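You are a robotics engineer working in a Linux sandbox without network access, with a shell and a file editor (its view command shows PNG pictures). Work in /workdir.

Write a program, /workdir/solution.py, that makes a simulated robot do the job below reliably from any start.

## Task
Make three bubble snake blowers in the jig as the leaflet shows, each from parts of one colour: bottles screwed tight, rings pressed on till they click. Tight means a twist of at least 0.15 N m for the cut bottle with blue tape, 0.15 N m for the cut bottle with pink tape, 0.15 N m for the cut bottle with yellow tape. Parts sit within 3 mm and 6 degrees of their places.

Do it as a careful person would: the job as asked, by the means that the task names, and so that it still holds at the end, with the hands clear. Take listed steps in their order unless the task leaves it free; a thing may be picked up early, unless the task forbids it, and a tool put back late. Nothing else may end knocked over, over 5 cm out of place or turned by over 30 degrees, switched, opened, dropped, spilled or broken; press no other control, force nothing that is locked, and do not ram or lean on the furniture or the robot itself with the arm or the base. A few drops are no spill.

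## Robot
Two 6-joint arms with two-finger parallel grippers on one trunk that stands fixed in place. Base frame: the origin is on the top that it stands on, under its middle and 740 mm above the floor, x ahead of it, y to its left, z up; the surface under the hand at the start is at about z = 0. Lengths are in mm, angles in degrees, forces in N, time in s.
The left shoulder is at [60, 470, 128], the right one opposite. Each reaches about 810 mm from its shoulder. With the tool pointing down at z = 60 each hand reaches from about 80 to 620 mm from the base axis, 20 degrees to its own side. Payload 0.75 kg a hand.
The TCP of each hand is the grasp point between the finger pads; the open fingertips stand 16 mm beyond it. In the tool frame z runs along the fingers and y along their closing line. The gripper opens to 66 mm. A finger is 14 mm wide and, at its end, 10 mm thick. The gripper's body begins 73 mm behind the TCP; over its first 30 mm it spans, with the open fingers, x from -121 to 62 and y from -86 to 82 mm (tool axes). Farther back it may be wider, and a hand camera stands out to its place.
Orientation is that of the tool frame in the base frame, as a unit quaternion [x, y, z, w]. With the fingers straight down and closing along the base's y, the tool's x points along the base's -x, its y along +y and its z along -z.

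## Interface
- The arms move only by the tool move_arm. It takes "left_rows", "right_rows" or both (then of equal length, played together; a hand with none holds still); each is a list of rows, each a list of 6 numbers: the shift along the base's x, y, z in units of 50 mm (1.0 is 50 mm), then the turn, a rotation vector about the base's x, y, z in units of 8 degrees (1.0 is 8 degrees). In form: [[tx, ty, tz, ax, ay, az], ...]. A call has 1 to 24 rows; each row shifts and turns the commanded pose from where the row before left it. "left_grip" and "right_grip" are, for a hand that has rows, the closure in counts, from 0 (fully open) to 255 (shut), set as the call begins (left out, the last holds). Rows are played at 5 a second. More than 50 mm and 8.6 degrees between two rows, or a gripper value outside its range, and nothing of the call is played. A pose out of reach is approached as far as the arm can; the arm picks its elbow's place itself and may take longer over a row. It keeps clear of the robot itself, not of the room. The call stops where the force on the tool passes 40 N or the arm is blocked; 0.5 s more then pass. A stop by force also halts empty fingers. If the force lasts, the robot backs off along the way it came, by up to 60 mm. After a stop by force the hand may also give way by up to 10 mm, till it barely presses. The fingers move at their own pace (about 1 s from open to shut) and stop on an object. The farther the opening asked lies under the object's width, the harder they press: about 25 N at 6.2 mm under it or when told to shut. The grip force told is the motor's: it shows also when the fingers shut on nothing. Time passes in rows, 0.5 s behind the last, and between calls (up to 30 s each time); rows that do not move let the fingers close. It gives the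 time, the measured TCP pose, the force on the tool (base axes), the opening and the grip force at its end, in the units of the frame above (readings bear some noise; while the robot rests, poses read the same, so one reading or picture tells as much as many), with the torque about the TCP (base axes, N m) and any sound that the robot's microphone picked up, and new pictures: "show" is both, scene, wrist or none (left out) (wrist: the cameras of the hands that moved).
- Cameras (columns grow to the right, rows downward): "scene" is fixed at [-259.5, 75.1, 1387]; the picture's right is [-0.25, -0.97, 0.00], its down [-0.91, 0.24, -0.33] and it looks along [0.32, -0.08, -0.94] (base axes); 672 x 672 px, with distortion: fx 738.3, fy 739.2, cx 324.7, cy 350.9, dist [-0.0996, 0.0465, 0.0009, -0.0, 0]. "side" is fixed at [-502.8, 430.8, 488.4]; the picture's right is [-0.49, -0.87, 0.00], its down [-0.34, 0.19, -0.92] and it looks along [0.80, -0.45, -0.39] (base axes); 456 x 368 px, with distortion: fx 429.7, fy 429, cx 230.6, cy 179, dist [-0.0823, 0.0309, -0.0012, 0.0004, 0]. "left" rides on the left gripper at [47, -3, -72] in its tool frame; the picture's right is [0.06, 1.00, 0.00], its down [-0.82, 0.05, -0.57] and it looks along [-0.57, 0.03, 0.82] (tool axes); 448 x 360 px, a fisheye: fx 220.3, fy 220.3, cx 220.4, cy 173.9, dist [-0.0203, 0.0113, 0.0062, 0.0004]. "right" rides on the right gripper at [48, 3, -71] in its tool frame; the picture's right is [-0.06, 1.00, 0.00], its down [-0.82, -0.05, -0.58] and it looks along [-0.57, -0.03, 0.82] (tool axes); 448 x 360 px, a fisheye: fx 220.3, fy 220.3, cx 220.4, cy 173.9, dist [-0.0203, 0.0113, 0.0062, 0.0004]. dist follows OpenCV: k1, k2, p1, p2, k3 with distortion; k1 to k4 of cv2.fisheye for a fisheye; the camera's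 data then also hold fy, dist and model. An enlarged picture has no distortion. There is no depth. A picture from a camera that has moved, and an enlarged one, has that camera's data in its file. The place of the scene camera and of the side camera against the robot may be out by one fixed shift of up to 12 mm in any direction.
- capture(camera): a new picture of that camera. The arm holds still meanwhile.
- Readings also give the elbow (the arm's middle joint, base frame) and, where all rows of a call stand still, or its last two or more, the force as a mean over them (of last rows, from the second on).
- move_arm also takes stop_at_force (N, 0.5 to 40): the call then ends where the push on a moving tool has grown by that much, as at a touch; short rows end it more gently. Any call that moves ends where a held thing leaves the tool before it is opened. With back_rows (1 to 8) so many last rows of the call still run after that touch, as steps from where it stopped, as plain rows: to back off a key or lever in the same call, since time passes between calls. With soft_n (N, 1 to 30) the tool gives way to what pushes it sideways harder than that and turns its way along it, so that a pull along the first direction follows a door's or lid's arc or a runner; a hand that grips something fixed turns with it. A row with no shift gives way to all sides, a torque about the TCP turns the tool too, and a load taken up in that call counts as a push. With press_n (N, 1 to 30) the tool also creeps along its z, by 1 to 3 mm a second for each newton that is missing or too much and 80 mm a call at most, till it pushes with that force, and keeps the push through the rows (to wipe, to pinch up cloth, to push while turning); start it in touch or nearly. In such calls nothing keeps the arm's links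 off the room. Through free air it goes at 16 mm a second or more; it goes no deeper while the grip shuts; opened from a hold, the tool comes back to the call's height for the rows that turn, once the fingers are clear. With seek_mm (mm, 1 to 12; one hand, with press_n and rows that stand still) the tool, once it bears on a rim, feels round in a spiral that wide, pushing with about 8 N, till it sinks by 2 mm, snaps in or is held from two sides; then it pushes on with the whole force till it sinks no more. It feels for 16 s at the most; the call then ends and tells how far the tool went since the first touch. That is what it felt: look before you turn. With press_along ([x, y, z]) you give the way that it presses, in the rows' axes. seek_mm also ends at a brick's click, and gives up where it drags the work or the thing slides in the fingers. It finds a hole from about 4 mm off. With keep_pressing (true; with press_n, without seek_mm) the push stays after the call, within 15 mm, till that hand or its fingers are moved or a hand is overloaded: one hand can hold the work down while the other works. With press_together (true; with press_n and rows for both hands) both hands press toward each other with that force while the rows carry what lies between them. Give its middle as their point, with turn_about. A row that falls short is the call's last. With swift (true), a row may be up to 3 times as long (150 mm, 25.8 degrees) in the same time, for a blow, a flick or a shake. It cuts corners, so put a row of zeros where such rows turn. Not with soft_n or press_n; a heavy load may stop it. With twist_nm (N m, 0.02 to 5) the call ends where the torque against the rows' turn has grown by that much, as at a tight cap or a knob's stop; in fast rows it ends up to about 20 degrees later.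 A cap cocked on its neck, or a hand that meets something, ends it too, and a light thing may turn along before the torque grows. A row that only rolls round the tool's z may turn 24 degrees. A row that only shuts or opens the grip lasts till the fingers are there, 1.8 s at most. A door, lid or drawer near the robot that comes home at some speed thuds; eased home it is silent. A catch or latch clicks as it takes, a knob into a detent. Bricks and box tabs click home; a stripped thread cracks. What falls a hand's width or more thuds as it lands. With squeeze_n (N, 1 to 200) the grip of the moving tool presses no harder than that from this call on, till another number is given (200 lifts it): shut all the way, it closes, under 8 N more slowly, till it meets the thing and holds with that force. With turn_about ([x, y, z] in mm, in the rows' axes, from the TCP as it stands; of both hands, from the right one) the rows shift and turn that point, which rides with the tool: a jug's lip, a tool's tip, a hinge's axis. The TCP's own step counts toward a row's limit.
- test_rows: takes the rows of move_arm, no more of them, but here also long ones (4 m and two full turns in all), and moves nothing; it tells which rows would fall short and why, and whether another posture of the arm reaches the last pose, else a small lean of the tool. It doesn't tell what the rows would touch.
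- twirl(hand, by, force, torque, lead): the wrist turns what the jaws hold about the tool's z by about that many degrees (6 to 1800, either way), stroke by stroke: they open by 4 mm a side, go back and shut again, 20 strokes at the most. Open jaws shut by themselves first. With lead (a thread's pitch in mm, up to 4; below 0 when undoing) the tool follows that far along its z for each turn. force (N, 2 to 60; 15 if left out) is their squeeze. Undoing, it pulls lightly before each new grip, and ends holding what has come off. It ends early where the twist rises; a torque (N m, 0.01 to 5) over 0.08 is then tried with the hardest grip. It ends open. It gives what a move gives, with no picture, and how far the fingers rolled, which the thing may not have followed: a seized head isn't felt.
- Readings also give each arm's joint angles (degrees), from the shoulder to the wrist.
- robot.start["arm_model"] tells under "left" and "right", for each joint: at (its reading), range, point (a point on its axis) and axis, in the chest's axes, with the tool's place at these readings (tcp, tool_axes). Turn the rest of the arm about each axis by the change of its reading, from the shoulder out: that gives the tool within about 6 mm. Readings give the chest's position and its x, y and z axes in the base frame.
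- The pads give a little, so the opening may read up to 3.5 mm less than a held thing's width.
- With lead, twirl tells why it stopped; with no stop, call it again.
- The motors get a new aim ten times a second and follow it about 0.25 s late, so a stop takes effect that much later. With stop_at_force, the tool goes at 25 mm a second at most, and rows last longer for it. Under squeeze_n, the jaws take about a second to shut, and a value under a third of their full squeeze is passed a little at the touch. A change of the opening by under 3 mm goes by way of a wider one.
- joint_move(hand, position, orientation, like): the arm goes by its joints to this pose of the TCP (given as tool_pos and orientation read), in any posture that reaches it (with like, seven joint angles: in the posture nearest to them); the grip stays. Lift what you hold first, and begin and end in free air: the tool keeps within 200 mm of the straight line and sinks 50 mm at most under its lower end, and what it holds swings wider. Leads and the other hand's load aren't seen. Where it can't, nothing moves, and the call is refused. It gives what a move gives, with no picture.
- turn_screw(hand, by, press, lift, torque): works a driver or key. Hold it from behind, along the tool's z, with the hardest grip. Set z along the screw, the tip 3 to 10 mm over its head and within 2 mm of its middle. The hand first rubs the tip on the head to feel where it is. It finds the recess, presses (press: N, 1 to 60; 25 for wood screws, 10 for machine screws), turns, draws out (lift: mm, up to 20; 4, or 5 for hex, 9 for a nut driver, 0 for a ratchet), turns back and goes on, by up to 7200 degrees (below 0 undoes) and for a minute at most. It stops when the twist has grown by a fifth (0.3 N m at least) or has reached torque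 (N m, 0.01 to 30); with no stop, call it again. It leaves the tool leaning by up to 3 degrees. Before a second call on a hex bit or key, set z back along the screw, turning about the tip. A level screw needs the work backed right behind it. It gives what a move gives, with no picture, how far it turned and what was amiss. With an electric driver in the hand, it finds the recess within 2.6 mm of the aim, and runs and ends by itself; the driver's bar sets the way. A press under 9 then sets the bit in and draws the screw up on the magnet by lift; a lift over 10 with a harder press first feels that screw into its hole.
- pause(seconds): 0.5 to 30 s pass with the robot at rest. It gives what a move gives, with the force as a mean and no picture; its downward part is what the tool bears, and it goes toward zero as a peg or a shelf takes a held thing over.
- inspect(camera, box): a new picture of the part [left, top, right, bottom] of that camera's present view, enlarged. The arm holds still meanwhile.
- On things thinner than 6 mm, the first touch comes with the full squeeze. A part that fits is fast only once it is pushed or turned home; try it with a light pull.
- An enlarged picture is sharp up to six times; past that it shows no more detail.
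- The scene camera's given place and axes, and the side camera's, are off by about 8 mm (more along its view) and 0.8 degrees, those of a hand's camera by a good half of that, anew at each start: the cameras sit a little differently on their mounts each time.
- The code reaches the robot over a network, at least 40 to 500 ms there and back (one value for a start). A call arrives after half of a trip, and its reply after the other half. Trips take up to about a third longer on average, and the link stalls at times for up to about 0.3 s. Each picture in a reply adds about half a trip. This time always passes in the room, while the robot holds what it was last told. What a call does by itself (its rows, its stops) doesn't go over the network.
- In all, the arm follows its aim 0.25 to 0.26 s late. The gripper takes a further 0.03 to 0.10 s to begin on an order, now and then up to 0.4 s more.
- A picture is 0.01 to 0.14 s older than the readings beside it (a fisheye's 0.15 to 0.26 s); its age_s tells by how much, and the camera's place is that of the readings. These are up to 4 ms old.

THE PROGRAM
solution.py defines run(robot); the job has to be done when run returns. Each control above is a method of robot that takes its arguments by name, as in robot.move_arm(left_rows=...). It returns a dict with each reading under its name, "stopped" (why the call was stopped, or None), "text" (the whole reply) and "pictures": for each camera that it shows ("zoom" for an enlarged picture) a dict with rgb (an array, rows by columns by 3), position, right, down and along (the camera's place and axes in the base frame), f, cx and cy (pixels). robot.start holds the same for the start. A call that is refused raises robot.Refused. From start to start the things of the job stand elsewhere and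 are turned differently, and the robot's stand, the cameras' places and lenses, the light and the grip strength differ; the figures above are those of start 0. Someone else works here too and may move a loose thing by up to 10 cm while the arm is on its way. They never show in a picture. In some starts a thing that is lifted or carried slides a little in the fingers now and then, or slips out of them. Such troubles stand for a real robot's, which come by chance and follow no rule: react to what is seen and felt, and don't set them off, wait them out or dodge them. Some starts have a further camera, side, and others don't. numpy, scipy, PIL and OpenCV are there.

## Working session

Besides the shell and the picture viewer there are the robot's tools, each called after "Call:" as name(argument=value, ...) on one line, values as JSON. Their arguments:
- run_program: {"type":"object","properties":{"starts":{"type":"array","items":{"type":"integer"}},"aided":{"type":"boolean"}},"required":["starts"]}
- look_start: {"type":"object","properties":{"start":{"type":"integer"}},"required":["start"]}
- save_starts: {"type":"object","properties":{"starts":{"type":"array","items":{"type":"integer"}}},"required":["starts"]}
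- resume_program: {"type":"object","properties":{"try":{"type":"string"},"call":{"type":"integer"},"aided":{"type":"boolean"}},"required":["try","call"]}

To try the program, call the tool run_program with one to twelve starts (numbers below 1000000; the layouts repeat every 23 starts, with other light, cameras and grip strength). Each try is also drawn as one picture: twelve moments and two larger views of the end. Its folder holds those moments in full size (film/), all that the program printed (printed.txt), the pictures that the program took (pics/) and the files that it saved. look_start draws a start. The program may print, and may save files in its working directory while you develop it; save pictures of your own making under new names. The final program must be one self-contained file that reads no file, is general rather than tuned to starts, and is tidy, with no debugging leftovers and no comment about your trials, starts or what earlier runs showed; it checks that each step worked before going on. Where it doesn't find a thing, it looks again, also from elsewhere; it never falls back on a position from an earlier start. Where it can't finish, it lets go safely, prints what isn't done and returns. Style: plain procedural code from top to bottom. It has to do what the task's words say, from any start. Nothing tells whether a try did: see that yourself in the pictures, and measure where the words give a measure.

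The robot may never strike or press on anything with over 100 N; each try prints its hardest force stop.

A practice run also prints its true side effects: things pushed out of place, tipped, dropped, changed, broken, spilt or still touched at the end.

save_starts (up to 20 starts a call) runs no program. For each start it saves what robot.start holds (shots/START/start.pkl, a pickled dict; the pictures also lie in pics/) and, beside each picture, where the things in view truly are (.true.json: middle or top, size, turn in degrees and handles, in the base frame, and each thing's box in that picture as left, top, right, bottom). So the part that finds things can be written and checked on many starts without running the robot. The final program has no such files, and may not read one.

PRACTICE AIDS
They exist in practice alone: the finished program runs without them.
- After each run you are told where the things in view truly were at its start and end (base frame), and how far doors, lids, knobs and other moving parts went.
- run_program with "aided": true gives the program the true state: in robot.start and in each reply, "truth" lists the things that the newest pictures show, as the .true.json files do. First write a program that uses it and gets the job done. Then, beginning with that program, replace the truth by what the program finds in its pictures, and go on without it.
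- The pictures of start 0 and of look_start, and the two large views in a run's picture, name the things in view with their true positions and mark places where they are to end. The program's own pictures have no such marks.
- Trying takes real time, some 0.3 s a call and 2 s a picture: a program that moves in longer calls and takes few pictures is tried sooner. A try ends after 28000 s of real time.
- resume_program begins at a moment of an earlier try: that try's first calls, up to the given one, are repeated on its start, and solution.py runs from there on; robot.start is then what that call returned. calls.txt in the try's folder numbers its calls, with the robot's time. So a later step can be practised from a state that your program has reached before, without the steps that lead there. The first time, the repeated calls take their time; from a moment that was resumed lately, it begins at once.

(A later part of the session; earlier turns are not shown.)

View /workdir/tmp/m.png

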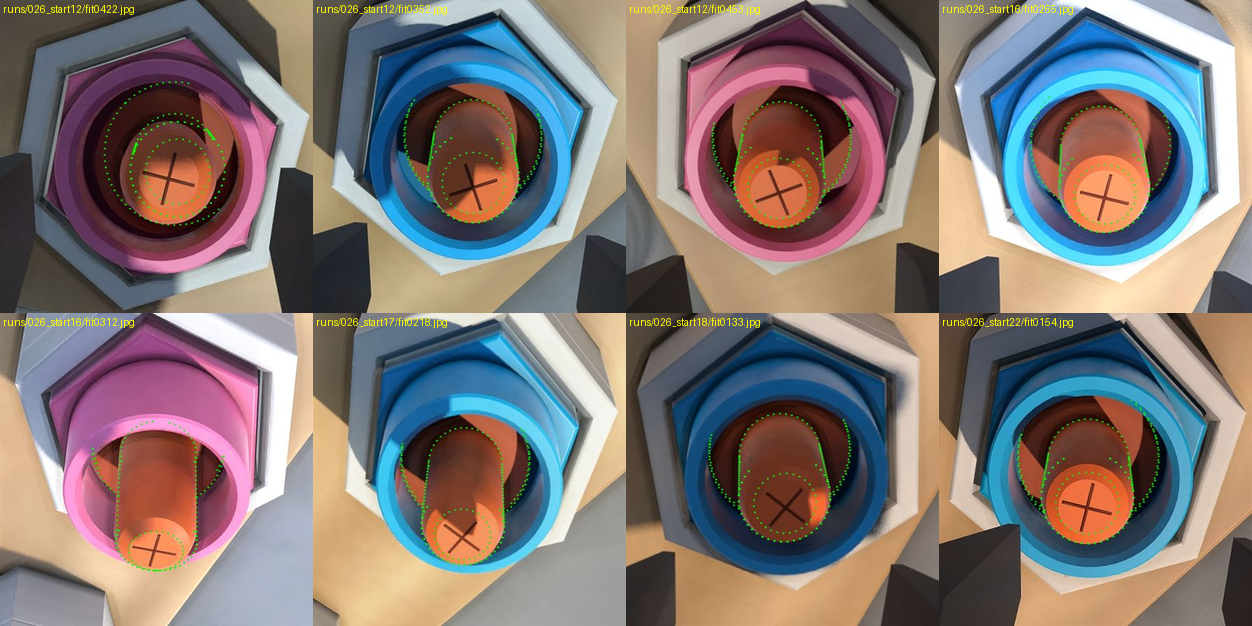

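```bash
cd /workdir && wc -l src/*.py dev/harness.py && cat src/a_geometry.py src/b_shapes.py
```

```text
  188 src/a_geometry.py
  166 src/b_shapes.py
  176 src/c_vision.py
  176 src/d_map.py
   51 src/e_find.py
   73 src/e_furniture.py
  297 src/f_motion.py
  199 src/g_plan.py
  101 src/h_survey.py
  350 src/i_skills.py
   77 src/j_job.py
   97 dev/harness.py
 1951 total
"""Assemble three bubble snake blowers in the jig.

The hand cameras survey the table, which also calibrates the arms. Every part is then
looked at closely, picked up, measured in the hand, put in its place and checked.
Lengths are in mm and angles in degrees. Poses are 4 x 4 matrices in the base frame; the
origin of a part lies on its axis at its lower end, as it sits in the finished blower.
"""
import itertools

import cv2
import numpy as np
from numpy.linalg import inv, norm
from scipy.optimize import least_squares
from scipy.sparse.csgraph import dijkstra
from scipy.spatial import ConvexHull, cKDTree
from scipy.spatial.transform import Rotation

# ---------------------------------------------------------------- poses and arms

SIDE = {'left': 1, 'right': -1}
UP = np.array([0., 0., 1.])
DOWN = np.diag([-1., 1., -1.])
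SHOULDER = np.array([60., 470., 128.])
UPPER_ARM = np.array([60., 0., 300.])
FOREARM, HAND = 300., 200.


def unit(v):
    v = np.asarray(v, float)
    return v / (norm(v, axis=-1, keepdims=True) + 1e-12)


def rot(vector):
    return cv2.Rodrigues(np.radians(np.asarray(vector, float)))[0]


def rotvec(R):
    return Rotation.from_matrix(R).as_rotvec(degrees=True)


def pose(R=np.eye(3), p=(0, 0, 0)):
    T = np.eye(4)
    T[:3, :3], T[:3, 3] = R, p
    return T


def shift(x=0., y=0., z=0.):
    return pose(p=(x, y, z))


def spin(angle):
    return pose(rot([0, 0, angle]))


def apply(T, points):
    return np.asarray(points, float) @ T[:3, :3].T + T[:3, 3]


def nudge(T, step, pivot):
    """T shifted by step[:3] and turned by step[3:] about the point pivot."""
    R = rot(step[3:])
    return pose(R @ T[:3, :3], R @ (T[:3, 3] - pivot) + pivot + step[:3])


def bearing(v):
    return np.degrees(np.arctan2(v[1], v[0]))


def lean(T):
    """The angle between a pose's z and the vertical."""
    return np.degrees(np.arccos(np.clip(T[2, 2], -1, 1)))


def levelled(T):
    return shift(*T[:3, 3]) @ spin(bearing(T[:3, 0]))


def pointing(p, heading=0., tilt=0.):
    """A tool pose at p: fingers down, then raised by tilt toward the heading."""
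    return pose(rot([0, 0, heading]) @ rot([0, -tilt, 0]) @ DOWN, p)


def links(hand, q):
    """The poses of the upper arm, the forearm and the tool at joint angles q."""
    s = SIDE[hand]
    upper = pose(rot([0, 0, -s * q[0]]) @ rot([0, q[1], 0]), SHOULDER * [1, s, 1])
    fore = upper @ pose(rot([0, q[2], 0]), UPPER_ARM)
    wrist = rot([0, 0, -s * q[3]]) @ rot([0, q[4], 0]) @ rot([0, 0, -s * q[5]])
    return upper, fore, fore @ pose(wrist, wrist[:, 2] * HAND + UP * FOREARM)


def forward(hand, q):
    return links(hand, q)[2]


def inverse(hand, T):
    """Joint angles for the tool pose T, or None where it is out of reach."""
    s, upper = SIDE[hand], norm(UPPER_ARM)
    w = T[:3, 3] - T[:3, 2] * HAND - SHOULDER * [1, s, 1]
    cos = (w @ w - upper ** 2 - FOREARM ** 2) / (2 * upper * FOREARM)
    if abs(cos) > 1:
        return None
    bend = np.arccos(cos)
    slope = np.arctan2(norm(w[:2]), w[2]) - np.arctan2(FOREARM * np.sin(bend), upper + FOREARM * cos)
    crook = np.arctan2(UPPER_ARM[0], UPPER_ARM[2])
    M = (rot([0, 0, bearing(w)]) @ rot([0, np.degrees(slope + bend), 0])).T @ T[:3, :3]
    return np.degrees([-s * np.arctan2(w[1], w[0]), slope - crook, bend + crook,
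                       -s * np.arctan2(M[1, 2], M[0, 2]), np.arccos(np.clip(M[2, 2], -1, 1)),
                       -s * np.arctan2(M[2, 1], -M[2, 0])])


def read_pose(reply, hand):
    R = Rotation.from_quat(reply[hand + '_orientation']).as_matrix()
    return pose(R, reply[hand + '_tool_pos'])


def read_joints(reply, hand):
    q = inverse(hand, read_pose(reply, hand))
    return np.delete(reply[hand + '_joint angles'], 2) if q is None else q


# ---------------------------------------------------------------- cameras

def view_of(picture):
    """A picture with its camera's pose as given (T) and nothing masked out (blind)."""
    axes = np.array([picture['right'], picture['down'], picture['along']], float).T
    T = pose(Rotation.from_matrix(axes).as_matrix(), picture['position'])
    return dict(picture, T=T, fy=picture.get('fy', picture['f']), cache={},
                blind=np.zeros(picture['rgb'].shape[:2], np.float32))


def fisheye(view, angle):
    return angle * np.polyval(np.r_[view['dist'][3::-1], 1], angle ** 2)


def project(view, points):
    X = (np.asarray(points, float) - view['T'][:3, 3]) @ view['T'][:3, :3]
    x, y, z = X[..., 0], X[..., 1], X[..., 2]
    if view.get('model') == 'fisheye':
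        r = np.hypot(x, y) + 1e-9
        gain = fisheye(view, np.arctan2(r, z)) / r
    else:
        gain = 1 / np.maximum(z, 1.)
        if view.get('dist') is not None:
            gain = gain * np.polyval([view['dist'][1], view['dist'][0], 1], (x * x + y * y) * gain ** 2)
    return np.stack([view['f'] * gain * x + view['cx'], view['fy'] * gain * y + view['cy']], -1)


def rays(view, pixels):
    xy = (np.asarray(pixels, float) - [view['cx'], view['cy']]) / [view['f'], view['fy']]
    r = norm(xy, axis=-1, keepdims=True) + 1e-9
    angle = np.arctan(r)
    if view.get('dist') is not None:
        angles = np.linspace(0, 1.5 if view['model'] == 'fisheye' else .9, 200)
        fan = apply(view['T'], 100 * np.c_[np.sin(angles), 0 * angles, np.cos(angles)])
        angle = np.interp(r, (project(view, fan)[:, 0] - view['cx']) / view['f'], angles)
    return np.concatenate([xy / r * np.sin(angle), np.cos(angle)], -1) @ view['T'][:3, :3].T


def eye_of(view):
    return view['T'][:3, 3]


def scale_at(view, point):
    """Pixels per mm."""
    return view['f'] / norm(point - eye_of(view))


def at_height(view, pixel, z):
    ray = rays(view, pixel)
    return eye_of(view) + ray * (z - eye_of(view)[2]) / min(ray[2], -1e-3)


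def mesh(*axes):
    return np.stack(np.meshgrid(*axes), -1).astype(float)


def sample(image, pixels, outside=0.):
    pixels = np.asarray(pixels, np.float32)
    flat = pixels.reshape(len(pixels), -1, 2)
    values = cv2.remap(image, flat, None, cv2.INTER_LINEAR, borderValue=(outside,) * 3)
    return values.reshape(pixels.shape[:-1] + image.shape[2:])


def shown(view, pixels):
    return sample(view['blind'], pixels, 1.) < .3


# ---------------------------------------------------------------- shapes: lists of convex solids

def circle(radius, z, count, x=0.):
    a = (np.arange(count) + .5) * 2 * np.pi / count
    return np.c_[x + radius * np.cos(a), radius * np.sin(a), np.full(count, float(z))]


def oblong(x0, x1, y0, y1, z):
    return [[x0, y0, z], [x1, y0, z], [x1, y1, z], [x0, y1, z]]


def prism(low, high, colour):
    """The solid between two polygons."""
    low, high = np.array(low, float), np.array(high, float)
    planes = np.unique(ConvexHull(np.vstack([low, high])).equations.round(6), axis=0)
    return dict(low=low, high=high, planes=planes, colour=colour, z=(low[0, 2], high[0, 2]))


def hexagon(z0, z1, apothem, colour, bore=0., x=0.):
    radius = apothem / np.cos(np.pi / 6)
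    solid = prism(circle(radius, z0, 6, x), circle(radius, z1, 6, x), colour)
    if bore:
        solid['hole'] = hexagon(z0, z1, bore, colour, x=x)
    return solid


def tube(z0, z1, radius, colour, top=None, bore=0., x=0.):
    """A round solid along z; top is its upper radius where that differs."""
    low, high = circle(radius, z0, 24, x), circle(top or radius, z1, 24, x)
    solid = prism(low, high, colour) if top else dict(low=low, high=high, colour=colour, z=(z0, z1))
    solid.update(radii=(radius, top or radius), axis=np.array([x, 0., 0.]))
    if bore:
        solid['hole'] = tube(z0, z1, bore, colour, x=x)
    return solid


def shape_of(kind, colour):
    """What can be seen of a part: of a clear bottle, only its tape and its collar."""
    if kind == 'mouthpiece':
        return [tube(0, 1.4, 11.2, colour), tube(1.4, 5.9, 11.2, colour, top=8.6), tube(5.9, 20, 8.6, colour),
                hexagon(20, 29.7, 19, colour), tube(29.7, 43.8, 17.7, colour, bore=14.4)]
    if kind == 'valve':
        return [tube(0, 1.5, 13, colour), tube(1.5, 23.5, 7.45, colour), tube(23.5, 25.6, 7.45, colour, top=5)]
    if kind == 'bottle':
        return [dict(tube(58.8, 79.3, 24.1, colour, bore=23.7), clear=True), tube(17.5, 19.5, 14.5, 'collar', bore=12)]
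    if kind == 'hood':
        return [tube(0, 22, 27.5, colour, top=26.2)]
    return [tube(0, 11, 29.5, 'glossy ' + colour, bore=27), tube(11, 13.8, 29.5, 'glossy ' + colour, bore=22)]


def finger_shape(width, whole=False):
    """The fingers in the tool frame: their tips, or all that the hand camera sees of them."""
    levels = [(16, 5.2, 0, .1), (-22, 13.4, 1, 14.4)] + [(-53, 28, 2, 27), (-73, 28, 2, 30)] * whole
    shape = []
    for s in (1, -1):
        cuts = [oblong(3.3 - x, 3.3 + x, s * (width / 2 + inner), s * (width / 2 + outer), z)
                for z, x, inner, outer in levels]
        shape += [prism(low, high, 'black') for low, high in zip(cuts[1:], cuts)]
    return shape


def board(length, width, height):
    return prism(*(oblong(-length / 2, length / 2, -width / 2, width / 2, z) for z in (0, height)), 'wood')


def socket_at(x):
    return [hexagon(12, 32.6, 25.1, 'white', 12.8, x), hexagon(32.6, 41.2, 25.1, 'white', 19.85, x)]


RIBS = [tube(z, z, 23.4, 'rib') for z in np.arange(52.5, 110, 7.6)] + [tube(116, 116, 23.85, 'rib')]  # a bottle's pale lines
SOCKETS = {'blue': 105., 'pink': 0., 'yellow': -105.}  # along the jig's x, which points to the left
SOCKET = socket_at(0)
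JIG = sum(map(socket_at, SOCKETS.values()), [board(310, 83.6, 12)])
PEG_BOARD = [board(250, 70, 14)] + [tube(14, 34, 8, 'wood', x=x) for x in (-85, 0, 85)]
LEAFLET = [prism(oblong(0, 190, -210, 210, 4), oblong(125.5, 128, -210, 210, 273), 'paper')]


def middle_of(shape):
    """The middle of a shape and half its greatest extent."""
    corners = np.vstack([solid[end] for solid in shape for end in ('low', 'high')])
    return (corners.min(0) + corners.max(0)) / 2, np.ptp(corners, axis=0).max() / 2


def crossing(solid, origin, D, grow):
    """Where the rays origin + t * D enter and leave a solid."""
    if 'planes' in solid:
        normals, offsets = solid['planes'][:, :3], solid['planes'][:, 3]
        along = D @ normals.T + 1e-12
        t = (grow - offsets - normals @ origin) / along
        return np.where(along < 0, t, -np.inf).max(1), np.where(along > 0, t, np.inf).min(1)
    o = origin - solid['axis']
    a = D[:, 0] ** 2 + D[:, 1] ** 2 + 1e-9
    b = D[:, :2] @ o[:2] / a
    square = b * b - (o[:2] @ o[:2] - (solid['radii'][0] + grow) ** 2) / a
    half = np.where(square > 0, np.sqrt(np.abs(square)), -1e6)
    ends = (np.add(solid['z'], [-grow, grow]) - o[2])[:, None] / (D[:, 2] + 1e-12)
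    return np.maximum(-b - half, ends.min(0)), np.minimum(-b + half, ends.max(0))


def first_hit(shape, eye, points, grow=0.):
    """Where the rays from eye through points (t = 1) first meet a shape, and on which solid."""
    hits = []
    for solid in shape:
        enter, leave = crossing(solid, eye, points - eye, grow)
        if 'hole' in solid:
            a, b = crossing(solid['hole'], eye, points - eye, abs(grow) + .01)
            enter = np.where((a <= enter) & (enter < b), b, enter)
        hits.append(np.where((enter < leave) & (leave > 0), enter, np.inf))
    t = np.min(hits, axis=0)
    return t, np.where(np.isinf(t), -1, np.argmin(hits, axis=0))


def along_lines(A, B, step):
    """Points on the lines from A to B, and the direction at each."""
    counts = (norm(B - A, axis=1) / step).astype(int)
    i = np.repeat(np.arange(len(A)), counts)
    t = (np.arange(len(i)) - np.repeat(np.cumsum(counts) - counts, counts) + 1) / (counts[i] + 1)
    return A[i] + t[:, None] * (B - A)[i], unit(B - A)[i]


def edges_of(solid, eye, step):
    """Points and directions along a solid's edges, and along its outline as seen from eye."""
    edges = []
    for part in [solid] + ([solid['hole']] if 'hole' in solid else []):
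        if 'radii' in part:
            for radius, z in zip(part['radii'], part['z']):
                points = circle(radius, z, int(2 * np.pi * radius / step) + 4)
                edges.append((points + part['axis'], unit(np.cross(UP, points))))
        else:
            edges += [along_lines(part[end], np.roll(part[end], 1, 0), step) for end in ('low', 'high')]
    if 'radii' not in solid:
        return edges + [along_lines(solid['low'], solid['high'], step)]
    (r0, r1), (z0, z1), e = solid['radii'], solid['z'], eye - solid['axis']
    cos = (r0 + (r1 - r0) * (e[2] - z0) / (z1 - z0)) / (norm(e[:2]) + 1e-9)
    if abs(cos) < 1:
        a = np.arctan2(e[1], e[0]) + np.array([-1, 1]) * np.arccos(cos)
        out = np.c_[np.cos(a), np.sin(a), 0 * a]
        edges.append(along_lines(solid['axis'] + out * r0 + UP * z0, solid['axis'] + out * r1 + UP * z1, step))
    return edges


def visible_edges(shape, eye, step):
    """Edge points, their normals, the colour on either side, and which side is a top face."""
    ribs = [circle(solid['radii'][0], solid['z'][0], 70) for solid in shape if solid['colour'] == 'rib']
    if ribs:
        P = np.vstack(ribs)
        lines = P, unit(np.cross(np.cross(UP, P), P - eye)), np.full((len(P), 2), 'rib'), np.zeros(len(P))
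        return tuple(map(np.concatenate, zip(lines, visible_edges(shape[:-len(ribs)], eye, step))))
    P, D = map(np.vstack, zip(*(edge for solid in shape for edge in edges_of(solid, eye, step))))
    keep = (first_hit(shape, eye, P, -.3)[0] - 1) * norm(P - eye, axis=1) > -2.5
    P, D = P[keep], D[keep]
    N = unit(np.cross(D, P - eye))
    names = np.array([solid['colour'] for solid in shape] + [''])
    tops = np.array([solid['z'][1] for solid in shape] + [np.inf])
    depth, colours, top = [], [], []
    for beside in (P + .6 * N, P - .6 * N):
        t, index = first_hit(shape, eye, beside)
        t = np.minimum(t, 9)
        depth.append((t - 1) * norm(P - eye, axis=1))
        colours.append(names[index])
        top.append((np.abs(eye[2] + t * (beside[:, 2] - eye[2]) - tops[index]) < .02) & (np.abs(depth[-1]) < 4))
    seam = (colours[0] == colours[1]) & (top[0] == top[1]) & (np.abs(D[:, 2]) < .5) & (np.abs(depth[0] - depth[1]) < 3)
    keep = (np.maximum(*depth) > -1.5) & ~seam & ((colours[0] != '') | (colours[1] != ''))
    return P[keep], N[keep], np.stack(colours, 1)[keep], (1. * top[0] - top[1])[keep]
```

```bash
cd /workdir && cat src/f_motion.py src/g_plan.py
```

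```text
# ---------------------------------------------------------------- keeping clear of things

LIMITS = np.array([[-165, -95, 20, -160, 8, -160], [165, 62, 150, 160, 121, 160]])
LEVERS = np.array([8, 8, 7, 2.5, 3.5, 2])  # about how far the hand moves for a degree of each joint
# boxes round the hand as x, |y| and z ranges in the tool frame; the y of a finger counts from its inner face
FINGER_BOXES = np.array([[-4, 10, 0, 10, 0, 16], [-10, 17, 0, 15, -20, 0], [-19, 25, 0, 22, -42, -20], [-28, 31, 0, 28, -73, -42]])
BODY_BOXES = np.array([[-28, 28, 0, 86, -103, -73], [20, 63, 0, 16, -103, -70], [-121, -28, 0, 25, -142, -93],
                       [-36, 36, 0, 42, -230, -100]])


def skin(profile, step, margin=0.):
    """Points (x, y, z, margin) on the surface of a round body with an outline of (z, radius)."""
    outline = np.array([(profile[0][0], 0), *profile, (profile[-1][0], 0)], float)
    rings = [p for a, b in zip(outline, outline[1:]) for p in np.linspace(a, b, int(norm(b - a) / step) + 1, endpoint=False)]
    points = np.vstack([circle(radius, z, int(2 * np.pi * radius / step) + 1) for z, radius in rings])
    return np.c_[points, np.full(len(points), margin)]


def slab(low, high, step, margin=0.):
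    """Points (x, y, z, margin) on the top and the sides of the solid between two oblongs."""
    faces = [high] + [[low[i], low[i - 1], high[i - 1], high[i]] for i in range(4)]
    points = []
    for a, b, c, d in faces:
        across = int(norm(b - a) / step) + 2
        points.append(np.linspace(np.linspace(a, b, across), np.linspace(d, c, across), int(norm(d - a) / step) + 2).reshape(-1, 3))
    return np.c_[np.vstack(points), np.full(len(np.vstack(points)), margin)]


def moved(T, points):
    return np.c_[apply(T, points[:, :3]), points[:, 3]]


SKINS = {kind: skin(profile, 8) for kind, profile in PROFILES.items()}
ROBOT_SKIN = np.vstack([skin([(0, 52), (60, 48), (62, 34), (95, 34)], 14, 5),
                        moved(pose(rot([0, -14, 0]), [0, 0, 80]), skin([(0, 20), (500, 20)], 20, 14))] +
                       [moved(shift(60, y), skin([(0, 105), (14, 105), (15, 68), (80, 68), (81, 55), (165, 55)], 18, 8))
                        for y in (-SHOULDER[1], SHOULDER[1])])


def furniture_skin(job):
    sockets = [moved(shift(x), skin([(12, 28), (41.2, 28)], 8)) for x in SOCKETS.values()]
    pegs = [moved(shift(*peg['axis']), skin([(14, 8), (34, 8)], 8)) for peg in PEG_BOARD[1:]]
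    return np.vstack([ROBOT_SKIN, moved(job['leaflet'], slab(LEAFLET[0]['low'], LEAFLET[0]['high'], 18, 7)),
                      moved(job['jig'], np.vstack([slab(JIG[0]['low'], JIG[0]['high'], 10, 1)] + sockets)),
                      moved(job['peg board'], np.vstack([slab(PEG_BOARD[0]['low'], PEG_BOARD[0]['high'], 10, 1)] + pegs))])


def obstacles(job, *leave_out):
    return np.vstack([job['furniture']] + [moved(thing['T'], SKINS[thing['part'][0]]) for thing in job['things']
                                           if not any(thing is other for other in leave_out)])


def hand_room(tool, width, points):
    """The distance from the hand, open to width, to the nearest of the points or to the table."""
    boxes = np.vstack([FINGER_BOXES + np.array([0, 0, 1, 1, 0, 0]) * width / 2, BODY_BOXES])
    centres, halves = (boxes[:, 1::2] + boxes[:, ::2]) / 2, (boxes[:, 1::2] - boxes[:, ::2]) / 2
    up = tool[2, :3] * [1, -np.sign(tool[2, 1]), 1]
    table = (tool[2, 3] + centres @ up - halves @ np.abs(up)).min() + 5
    P = (points[:, :3] - tool[:3, 3]) @ tool[:3, :3]
    P[:, 1] = np.abs(P[:, 1])
    near = (P[:, 1] < 120) & (np.abs(P[:, 0] + 30) < 125) & (np.abs(P[:, 2] + 105) < 155)
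    gaps = np.maximum(np.abs(P[near, None] - centres) - halves, 0)
    return min(table, (np.sqrt((gaps * gaps).sum(-1).min(1)) - points[near, 3]).min(initial=30))


def body_room(T, length, radius, points):
    """The distance from a cylinder along T's z to the nearest of the points."""
    P = (points[:, :3] - T[:3, 3]) @ T[:3, :3]
    side = np.maximum(np.hypot(P[:, 0], P[:, 1]) - radius, 0)
    return (np.hypot(side, np.maximum(np.abs(P[:, 2] - length / 2) - length / 2, 0)) - points[:, 3]).min(initial=1e3)


def part_room(kind, T, points):
    return body_room(T, height_of(kind), radius_of(kind), points)


def arm_room(hand, q, width, points):
    """The least room round the hand and the forearm, the arm's own upper arm included."""
    upper, fore, tool = links(hand, q)
    own = np.c_[apply(upper, np.linspace(UP * 40, UP * 220, 7)), np.full(7, 32)]
    return min(hand_room(tool, width, np.vstack([points, own])), body_room(fore, FOREARM, 32, points[points[:, 2] > 60]))


def joints_for(arm, T):
    """The true joint angles that put the TCP at T, or None where the arm can't take them."""
    q = inverse(arm['hand'], T @ shift(*-tcp_offset(arm)))
    return q if q is not None and (q > LIMITS[0]).all() and (q < LIMITS[1]).all() else None


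def tcp_offset(arm):
    return apply(arm['on_tool'] @ arm['mount'], arm['tcp']) if 'tcp' in arm else np.zeros(3)


def tool_of(arm):
    """Where the tool truly is."""
    return forward(arm['hand'], arm['q']) @ shift(*tcp_offset(arm))


def home_of(hand):
    return inverse(hand, pointing([270, 480 * SIDE[hand], 250]))


def between(a, b, step):
    return np.linspace(a, b, int(norm((b - a) * LEVERS) / step) + 2)[1:]


def other_arm(job, arm):
    return next(other for other in job['arms'].values() if other is not arm)


def room_gauge(job, arm):
    """A function that gives, for joint angles, the room round an arm and round what it holds."""
    hand, held, other = arm['hand'], arm['held'], other_arm(job, arm)
    _, fore, tool = links(other['hand'], other['q'])
    points = np.vstack([obstacles(job, held), np.c_[apply(fore, np.linspace(0 * UP, FOREARM * UP, 6)), np.full(6, 50)],
                        np.c_[apply(tool, [[0, 0, -20], [-20, 0, -110]]), [70, 115]]])

    def room(q):
        gap = arm_room(hand, q, arm['width'], points)
        if held:
            T = forward(hand, q) @ arm['grip']
            gap = min(gap, part_room(held['part'][0], T, points), lowest(held['part'][0], T))
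        return gap
    return room


def waypoints(arm, ends):
    """Joint angles to go by: over both ends of a move, and high over the table."""
    hand, nodes = arm['hand'], [home_of(arm['hand'])]
    for q, rise, share in itertools.product(ends, (35, 90, 170), (0, .12, .3)):
        T = forward(hand, q)
        inward = (SHOULDER * [1, SIDE[hand], 1] - T[:3, 3]) * [share, share, 0]
        nodes.append(joints_for(arm, shift(*inward + UP * rise) @ T))
    nodes += [q - [0, angle, 0, 0, 0, 0] for q in ends for angle in (5, 12, 24) if q[1] - angle > LIMITS[0, 1]]
    nodes += [joints_for(arm, pointing([x, y * SIDE[hand], 300], heading * SIDE[hand], 15))
              for x, y, heading in itertools.product((180, 330), (120, 300), (-130, -50, 30))]
    return [q for q in nodes if q is not None]


def shortest(nodes, clear):
    """The hops of the shortest clear way from the first of the nodes to the second, or None."""
    cost, checked = norm((nodes[:, None] - nodes) * LEVERS, axis=-1) + 30, set()
    while True:
        length, before = dijkstra(cost, indices=1, return_predecessors=True)
        if np.isinf(length[0]):
            return None
        hops, node = [], 0
        while node != 1:
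            hops.append((node, before[node]))
            node = before[node]
        for a, b in hops:
            if (a, b) not in checked and not all(clear(q) for q in between(nodes[a], nodes[b], 20)):
                cost[a, b] = cost[b, a] = np.inf
                break
            checked.add((a, b))
        else:
            return [(nodes[a], nodes[b]) for a, b in hops]


def route(job, arm, goal):
    """Joint angles that lead to the goal with room for the arm and for what it holds."""
    room = room_gauge(job, arm)
    ends = [(q, room(q)) for q in (arm['q'], goal)]
    for wanted in (22, 12, 5):
        def clear(q):
            return room(q) > min(wanted, *(gap - 2 + wanted / 180 * norm((q - end) * LEVERS) for end, gap in ends))

        hops = shortest(np.array([arm['q'], goal, *filter(clear, waypoints(arm, (arm['q'], goal)))]), clear)
        if hops:
            return [q for a, b in hops for q in between(a, b, 30 if arm['held'] else 42)]
    raise RuntimeError('no free way for the %s arm' % arm['hand'])


# ---------------------------------------------------------------- moving

STILL = [0.] * 6


def play_at(q):
    """How far each joint's aim runs ahead of the joint when it moves; the shoulder's grows with its load."""
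    return np.array([.12, np.clip(.47 + .013 * q[1], .3, .95), .45, .05, .08, .1])


def take_reading(job, reply):
    for hand, arm in job['arms'].items():
        arm.update(reply=reply, q=read_joints(reply, hand) + arm['offsets'], width=reply[hand + '_gripper_width'])
        if arm['held']:
            arm['held']['T'] = tool_of(arm) @ arm['grip']


def rows_for(arm, path):
    """Rows that lead the joints along a path, taking up each joint's play where it turns round."""
    rows, q = [], arm['q']
    for target in path:
        play = play_at(q)
        lead = np.where(np.abs(target - q) > .08, np.sign(target - q) * play, np.clip(arm['lead'], -play, play))
        A, B = (forward(arm['hand'], aim - arm['offsets']) for aim in (q + arm['lead'], target + lead))
        row = np.r_[(B[:3, 3] - A[:3, 3]) / 50, rotvec(B[:3, :3] @ A[:3, :3].T) / 8]
        count = int(max(norm(row[:3]), norm(row[3:])) / .98) + 1
        rows += [(row / count).tolist()] * count
        q, arm['lead'] = target, lead
    return rows


def drive(job, paths, show=False, touching=False, **options):
    """Play a path of joint angles for each hand named; gives the last reply.

    In free air, a miss is made up for in later moves. In touch it is not, so the push stays bounded."""
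    arms = [job['arms'][hand] for hand in paths]
    rows = {arm['hand'] + '_rows': rows_for(arm, paths[arm['hand']]) for arm in arms}
    count = max(1, max(map(len, rows.values())) + 2 * show)
    for first in range(0, count, 24):
        last = min(first + 24, count)
        reply = job['robot'].move_arm(**{key: (value + [STILL] * count)[first:last] for key, value in rows.items()},
                                      show='wrist' if show and last == count else 'none', **options)
        job['heard'] += str(reply.get('heard') or '')
        if reply['stopped']:
            break
    goals = [(paths[arm['hand']] or [arm['q']])[-1] for arm in arms]
    take_reading(job, reply)
    for arm, goal in zip(arms, goals):
        limit = 0 if reply['stopped'] else np.inf if touching else play_at(goal)
        arm['lead'] = np.clip(arm['lead'] + goal - arm['q'], -limit, limit)
    if reply['stopped'] and 'torque' not in reply['stopped']:
        job['upset'] = True
        raise RuntimeError(reply['stopped'])
    return reply


def reaching(arm, T):
    """The joint angles for a tool pose that is at most a little outside the planned range."""
    q = inverse(arm['hand'], T @ shift(*-tcp_offset(arm)))
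    if q is None:
        raise RuntimeError('out of reach of the %s arm' % arm['hand'])
    return q


def line_to(arm, goal, step):
    """Joint angles along the straight line from the tool's pose to the goal."""
    start = tool_of(arm)
    way = np.r_[goal[:3, 3] - start[:3, 3], rotvec(goal[:3, :3] @ start[:3, :3].T)]
    count = int(max(norm(way[:3]), 2 * norm(way[3:])) / step) + 1
    return [reaching(arm, nudge(start, way * k / count, start[:3, 3])) for k in range(1, count + 1)]


def glide(job, arm, goal, step=10., **options):
    return drive(job, {arm['hand']: line_to(arm, goal, step)}, **options)


def settle(job, arm, goal, point=(0, 0, 0), within=.8):
    """Come down in ever shorter steps till a point that rides with the tool is where the goal puts it.

    The hand turns back up only where it is far too low, which keeps the joints' play taken up."""
    for _ in range(9):
        miss = apply(tool_of(arm), point) - apply(goal, point)
        twist = norm(rotvec(goal[:3, :3] @ tool_of(arm)[:3, :3].T))
        if miss[2] < -2 - 2 * within:
            glide(job, arm, shift(z=10) @ goal, 7)
        elif max(norm(miss[:2]), twist / 1.2, miss[2] / 1.3) < within:
            return True
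        else:
            glide(job, arm, shift(z=min(miss[2], .25 * miss[2])) @ goal, 7)
    return False


def travel(job, arm, goal, **options):
    """Go by a free way to the tool pose or the joint angles goal."""
    q = goal if np.ndim(goal) == 1 else reaching(arm, goal)
    return drive(job, {arm['hand']: route(job, arm, q)}, **options)


def vantage(job, arm, tool, pivot):
    """A tool pose to look from: leaned about the pivot as far as the reach calls for, and raised till it has room."""
    room, axis = room_gauge(job, arm), unit(np.cross(UP, SHOULDER * [1, SIDE[arm['hand']], 1] - pivot))
    for rise, angle in itertools.product(range(0, 140, 15), range(0, 50, 4)):
        q = joints_for(arm, nudge(tool, np.r_[rise * UP, angle * axis], pivot))
        if q is not None and q[2] > 35 and room(q) > 12:
            return q
    raise RuntimeError('no place for the %s hand to look from' % arm['hand'])


def set_fingers(job, arm, width, squeeze=200, **options):
    counts = int(np.clip(round(255 * (1 - width / 66)), 0, 255))
    return drive(job, {arm['hand']: []}, touching=True, squeeze_n=squeeze, **{arm['hand'] + '_grip': counts}, **options)


def look(job, arm, reply=None):
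    """The hand camera's view: from a reply that holds its picture, or else a new one."""
    if not (reply and arm['hand'] in (reply.get('pictures') or ())):
        reply = job['robot'].capture(camera=arm['hand'])
    view = hand_view(arm, arm['reply'], reply['pictures'][arm['hand']])
    if 'tcp' in arm:
        arm['on_tool'] = view['on_tool']
        mask_fingers(arm, view)
    return view


# ---------------------------------------------------------------- choosing hands, grasps and resting places

TILTS = [0, 15, -15, 30, -30, 45, -45, 60, -60, 75, 90, 105, 120, 135]  # of the hand against the part's axis
GRIP_HEIGHTS = {'mouthpiece': 40.5, 'valve': 22, 'bottle': 96, 'hood': 11, 'ring': 7.5}
GRIPS = {kind: [(height, tilt) for tilt in TILTS] for kind, height in GRIP_HEIGHTS.items()}
GRIPS['bottle'] = [(height, tilt) for tilt in TILTS for height in (96, 68, 8) if height > 8 or tilt >= 90]
RISES = {'mouthpiece': 48, 'valve': 40, 'bottle': 42, 'hood': 36, 'ring': 36}  # straight way down to a part or a place
BEARERS = {'valve': 'mouthpiece', 'bottle': 'mouthpiece', 'hood': 'bottle', 'ring': 'hood'}
SEATS = {'mouthpiece': 12.6, 'valve': 30, 'bottle': 31.7, 'hood': 96, 'ring': 11}  # above the origin of the bearer
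PADS = np.array([3.2, 0, 11])  # in the tool frame
HEADINGS = np.arange(0, 360, 20)
NO_MOVE = dict(cost=np.inf)


def part_for(kind, colour):
    return kind, 'orange' if kind == 'valve' else colour


def placed(job, kind, colour):
    """The part of a kind that sits in the blower of a colour, or None."""
    return next((thing for thing in job['things'] if thing['socket'] == colour and thing['part'][0] == kind), None)


def seat_of(job, kind, colour):
    bearer = placed(job, BEARERS.get(kind), colour)
    return (bearer['T'] if bearer else job['jig'] @ shift(SOCKETS[colour])) @ shift(z=SEATS[kind])


def width_at(kind, height):
    return 2 * np.interp(height, *np.array(PROFILES[kind]).T)


def opening_for(width):
    return min(66., width + 18)


def grasp_of(height, tilt, heading):
    """A tool pose in a part's frame, with the middle of the pads on the part's axis."""
    return pointing(UP * height, heading, tilt) @ shift(*-PADS)


def strain(arm, kind, width, tool, points):
    """How awkward it is to come straight down to a tool pose with open fingers; infinite where it can't be done."""
    if tool[2, 2] > -.2 or abs(tool[2, 1]) > .45:
        return np.inf
    path = [joints_for(arm, shift(z=rise) @ tool) for rise in (RISES[kind], 0, RISES[kind] / 2)]
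    if any(q is None for q in path):
        return np.inf
    room = 12.
    for q in path:
        room = min(room, arm_room(arm['hand'], q, opening_for(width), points))
        if room < 1:
            return np.inf
    _, _, elbow, roll, pitch, twist = np.abs(path[1])
    return (12 / room + (max(0, 55 - elbow) / 15) ** 2 + (roll / 70) ** 2 + (twist / 170) ** 2 + max(0, 25 - pitch) / 10
            + ((180 - lean(tool)) / 30) ** 2 + 20 * tool[2, 1] ** 2)


def covered(kind, T, points, margin):
    """Whether any of the points lies in the way of a part that goes straight up from T."""
    P = apply(inv(T), np.vstack([points[:, :3] - UP * rise for rise in range(8, RISES[kind], 8)]))
    return (norm(P[:, :2], axis=1) < np.interp(P[:, 2], *np.array(PROFILES[kind]).T, -99, -99) + margin).any()


def place_for(job, thing, T, socket=None, gone=()):
    """A pose for a thing among the obstacles, with room to remember how awkward its grasps are."""
    stack = [other for other in job['things'] if socket and other['socket'] == socket]
    points = obstacles(job, thing, *stack, *gone)
    blocked = covered(thing['part'][0], T, points[len(job['furniture']):], 5 if socket else -3)
    near = norm(points[:, :2] - T[:2, 3], axis=1) < 170 + 1.2 * points[:, 2]
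    return dict(kind=thing['part'][0], T=T, socket=socket, points=points[near], blocked=blocked, strains={})


def strains_at(place, arm, height, tilt):
    """How awkward each heading of a grasp is. A bottle is screwed in with an upright hand."""
    key, kind = (arm['hand'], height, tilt), place['kind']
    if key not in place['strains']:
        barred = place['blocked'] or place['socket'] and kind == 'bottle' and (tilt, height) != (0, GRIP_HEIGHTS[kind])
        place['strains'][key] = np.full(len(HEADINGS), np.inf) if barred else np.array(
            [strain(arm, kind, width_at(kind, height), place['T'] @ grasp_of(height, tilt, heading), place['points'])
             for heading in HEADINGS]) + abs(height - GRIP_HEIGHTS[kind]) / 50
    return place['strains'][key]


def best_move(job, start, goal):
    """The best way for one hand to take a part from one place to another."""
    best, kind, turns = NO_MOVE, start['kind'], HEADINGS - HEADINGS[:, None]
    for (height, tilt), arm in itertools.product(GRIPS[kind], job['arms'].values()):
        if (max(0, abs(tilt) - lean(goal['T'])) / 30) ** 2 + 2 > best['cost']:
            break
        picks = strains_at(start, arm, height, tilt)
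        if np.isinf(picks).all():
            continue
        costs = picks[:, None] + strains_at(goal, arm, height, tilt)
        if kind == 'mouthpiece' and goal['socket']:
            costs[turns % 60 != 0] = np.inf
        i, j = np.unravel_index(costs.argmin(), costs.shape)
        if costs[i, j] < best['cost']:
            best = dict(cost=costs[i, j], arm=arm, grasp=grasp_of(height, tilt, HEADINGS[i]), width=width_at(kind, height),
                        goal=goal['T'] @ spin(turns[i, j]), socket=goal['socket'])
    return best


def cheapest(moves):
    return min(moves, key=lambda move: move['cost'], default=NO_MOVE)


def best_way(job, start, goal, *stops):
    """The first move and the whole cost of the best way that calls at no more than one place of each list of stops."""
    best = best_move(job, start, goal)
    for place in stops[0] if stops and best['cost'] > 10 else []:
        move = best_move(job, start, place)
        if move['cost'] + 4 < best['cost']:
            best = cheapest([best, dict(move, cost=move['cost'] + 2 + best_way(job, place, goal, *stops[1:])['cost'])])
    return best


def free_spots(job, kind):
    """Free spots on the table, some that suit each hand and some that suit both."""
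    spots, points = mesh(np.arange(120, 481, 15), np.arange(-420, 421, 15)).reshape(-1, 2), obstacles(job)
    room = cKDTree(points[points[:, 2] < 200, :2]).query(spots)[0] - radius_of(kind)
    left, right = (norm(spots - SHOULDER[:2] * [1, s], axis=1) for s in SIDE.values())
    for reach, count in ((np.maximum(left, right), 3), (np.abs(left - 350), 2), (np.abs(right - 350), 2)):
        score = np.where(room > 18, reach - 2 * np.minimum(room, 70), np.inf)
        for _ in range(count):
            if np.isfinite(score.min()):
                spot = spots[score.argmin()]
                score[norm(spots - spot, axis=1) < 70] = np.inf
                yield spot


def resting_places(job, thing):
    """Free places where a thing can stand, and free places where it can lie."""
    kind, points = thing['part'][0], obstacles(job, thing)
    spots = list(free_spots(job, kind))
    lying = [on_table(kind, rot([0, 0, yaw]) @ rot([0, LYING[kind], 0]), spot)
             for spot in spots[-4:] for yaw in range(0, 360, 60) if kind in LYING]
    return ([place_for(job, thing, shift(*spot)) for spot in spots],
            [place_for(job, thing, T) for T in lying if part_room(kind, T, points) > 15])


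def least_strain(job, place):
    best = np.inf
    for (height, tilt), arm in itertools.product(GRIPS[place['kind']], job['arms'].values()):
        if best > 6:
            best = min(best, strains_at(place, arm, height, tilt).min())
    return best


def gap_to(thing, point):
    """The distance, seen from above, from a point to a thing."""
    return norm(apply(thing['T'], SKINS[thing['part'][0]][:, :3])[:, :2] - point[:2], axis=1).min()


def hindrance(job, thing, place, waiting):
    """The loose thing that had better be cleared away from a place, if any."""
    middle, awkward = centre_of(dict(thing, T=place['T'])), least_strain(job, place)
    near = sorted((other for other in job['things'] if not other['socket'] and gap_to(other, middle) < 120
                   and not any(other is one for one in (thing, *waiting))), key=lambda other: gap_to(other, middle))
    for count, other in enumerate(near[:4] if awkward > 6 else [], 1):
        if least_strain(job, place_for(job, thing, place['T'], place['socket'], near[:count])) + 4 < awkward:
            return other
    return None


def ends_for(job, thing, colour):
    """The place of a thing and, with a colour, its seat in that blower."""
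    start = place_for(job, thing, thing['T'])
    return [start, place_for(job, thing, seat_of(job, thing['part'][0], colour), colour)] if colour else [start]


def next_move(job, thing, colour=None, waiting=()):
    """The move that gets a thing nearer to the blower of a colour or, with no colour, out of the way."""
    ends, best = ends_for(job, thing, colour), NO_MOVE
    for place in ends if len(waiting) < 2 else []:
        other = hindrance(job, thing, place, waiting)
        move = next_move(job, other, None, (*waiting, thing)) if other else NO_MOVE
        if move['cost'] < 40:
            return dict(move, cost=move['cost'] + 8)
    standing, lying = resting_places(job, thing)
    for stops in ([standing], [lying + standing, standing]):
        if best['cost'] > 25 and colour:
            best = best_way(job, *ends, *stops)
        elif best['cost'] > 25:
            best = cheapest(best_move(job, *ends, place) for place in stops[0])
    return dict(best, thing=thing)


def plan(job, steps):
    """The next move toward one of the steps: to a blower, to a better place, or clearing the way."""
    pairs = [(thing, colour) for kind, colour in steps for thing in job['things']
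             if thing['part'] == part_for(kind, colour) and not thing['socket']]
    best = cheapest(dict(best_move(job, *ends_for(job, *pair)), thing=pair[0]) for pair in pairs)
    for pair in pairs:
        if best['cost'] > (10 if best.get('socket') else 25):
            best = cheapest([best, next_move(job, *pair)])
    return best
```

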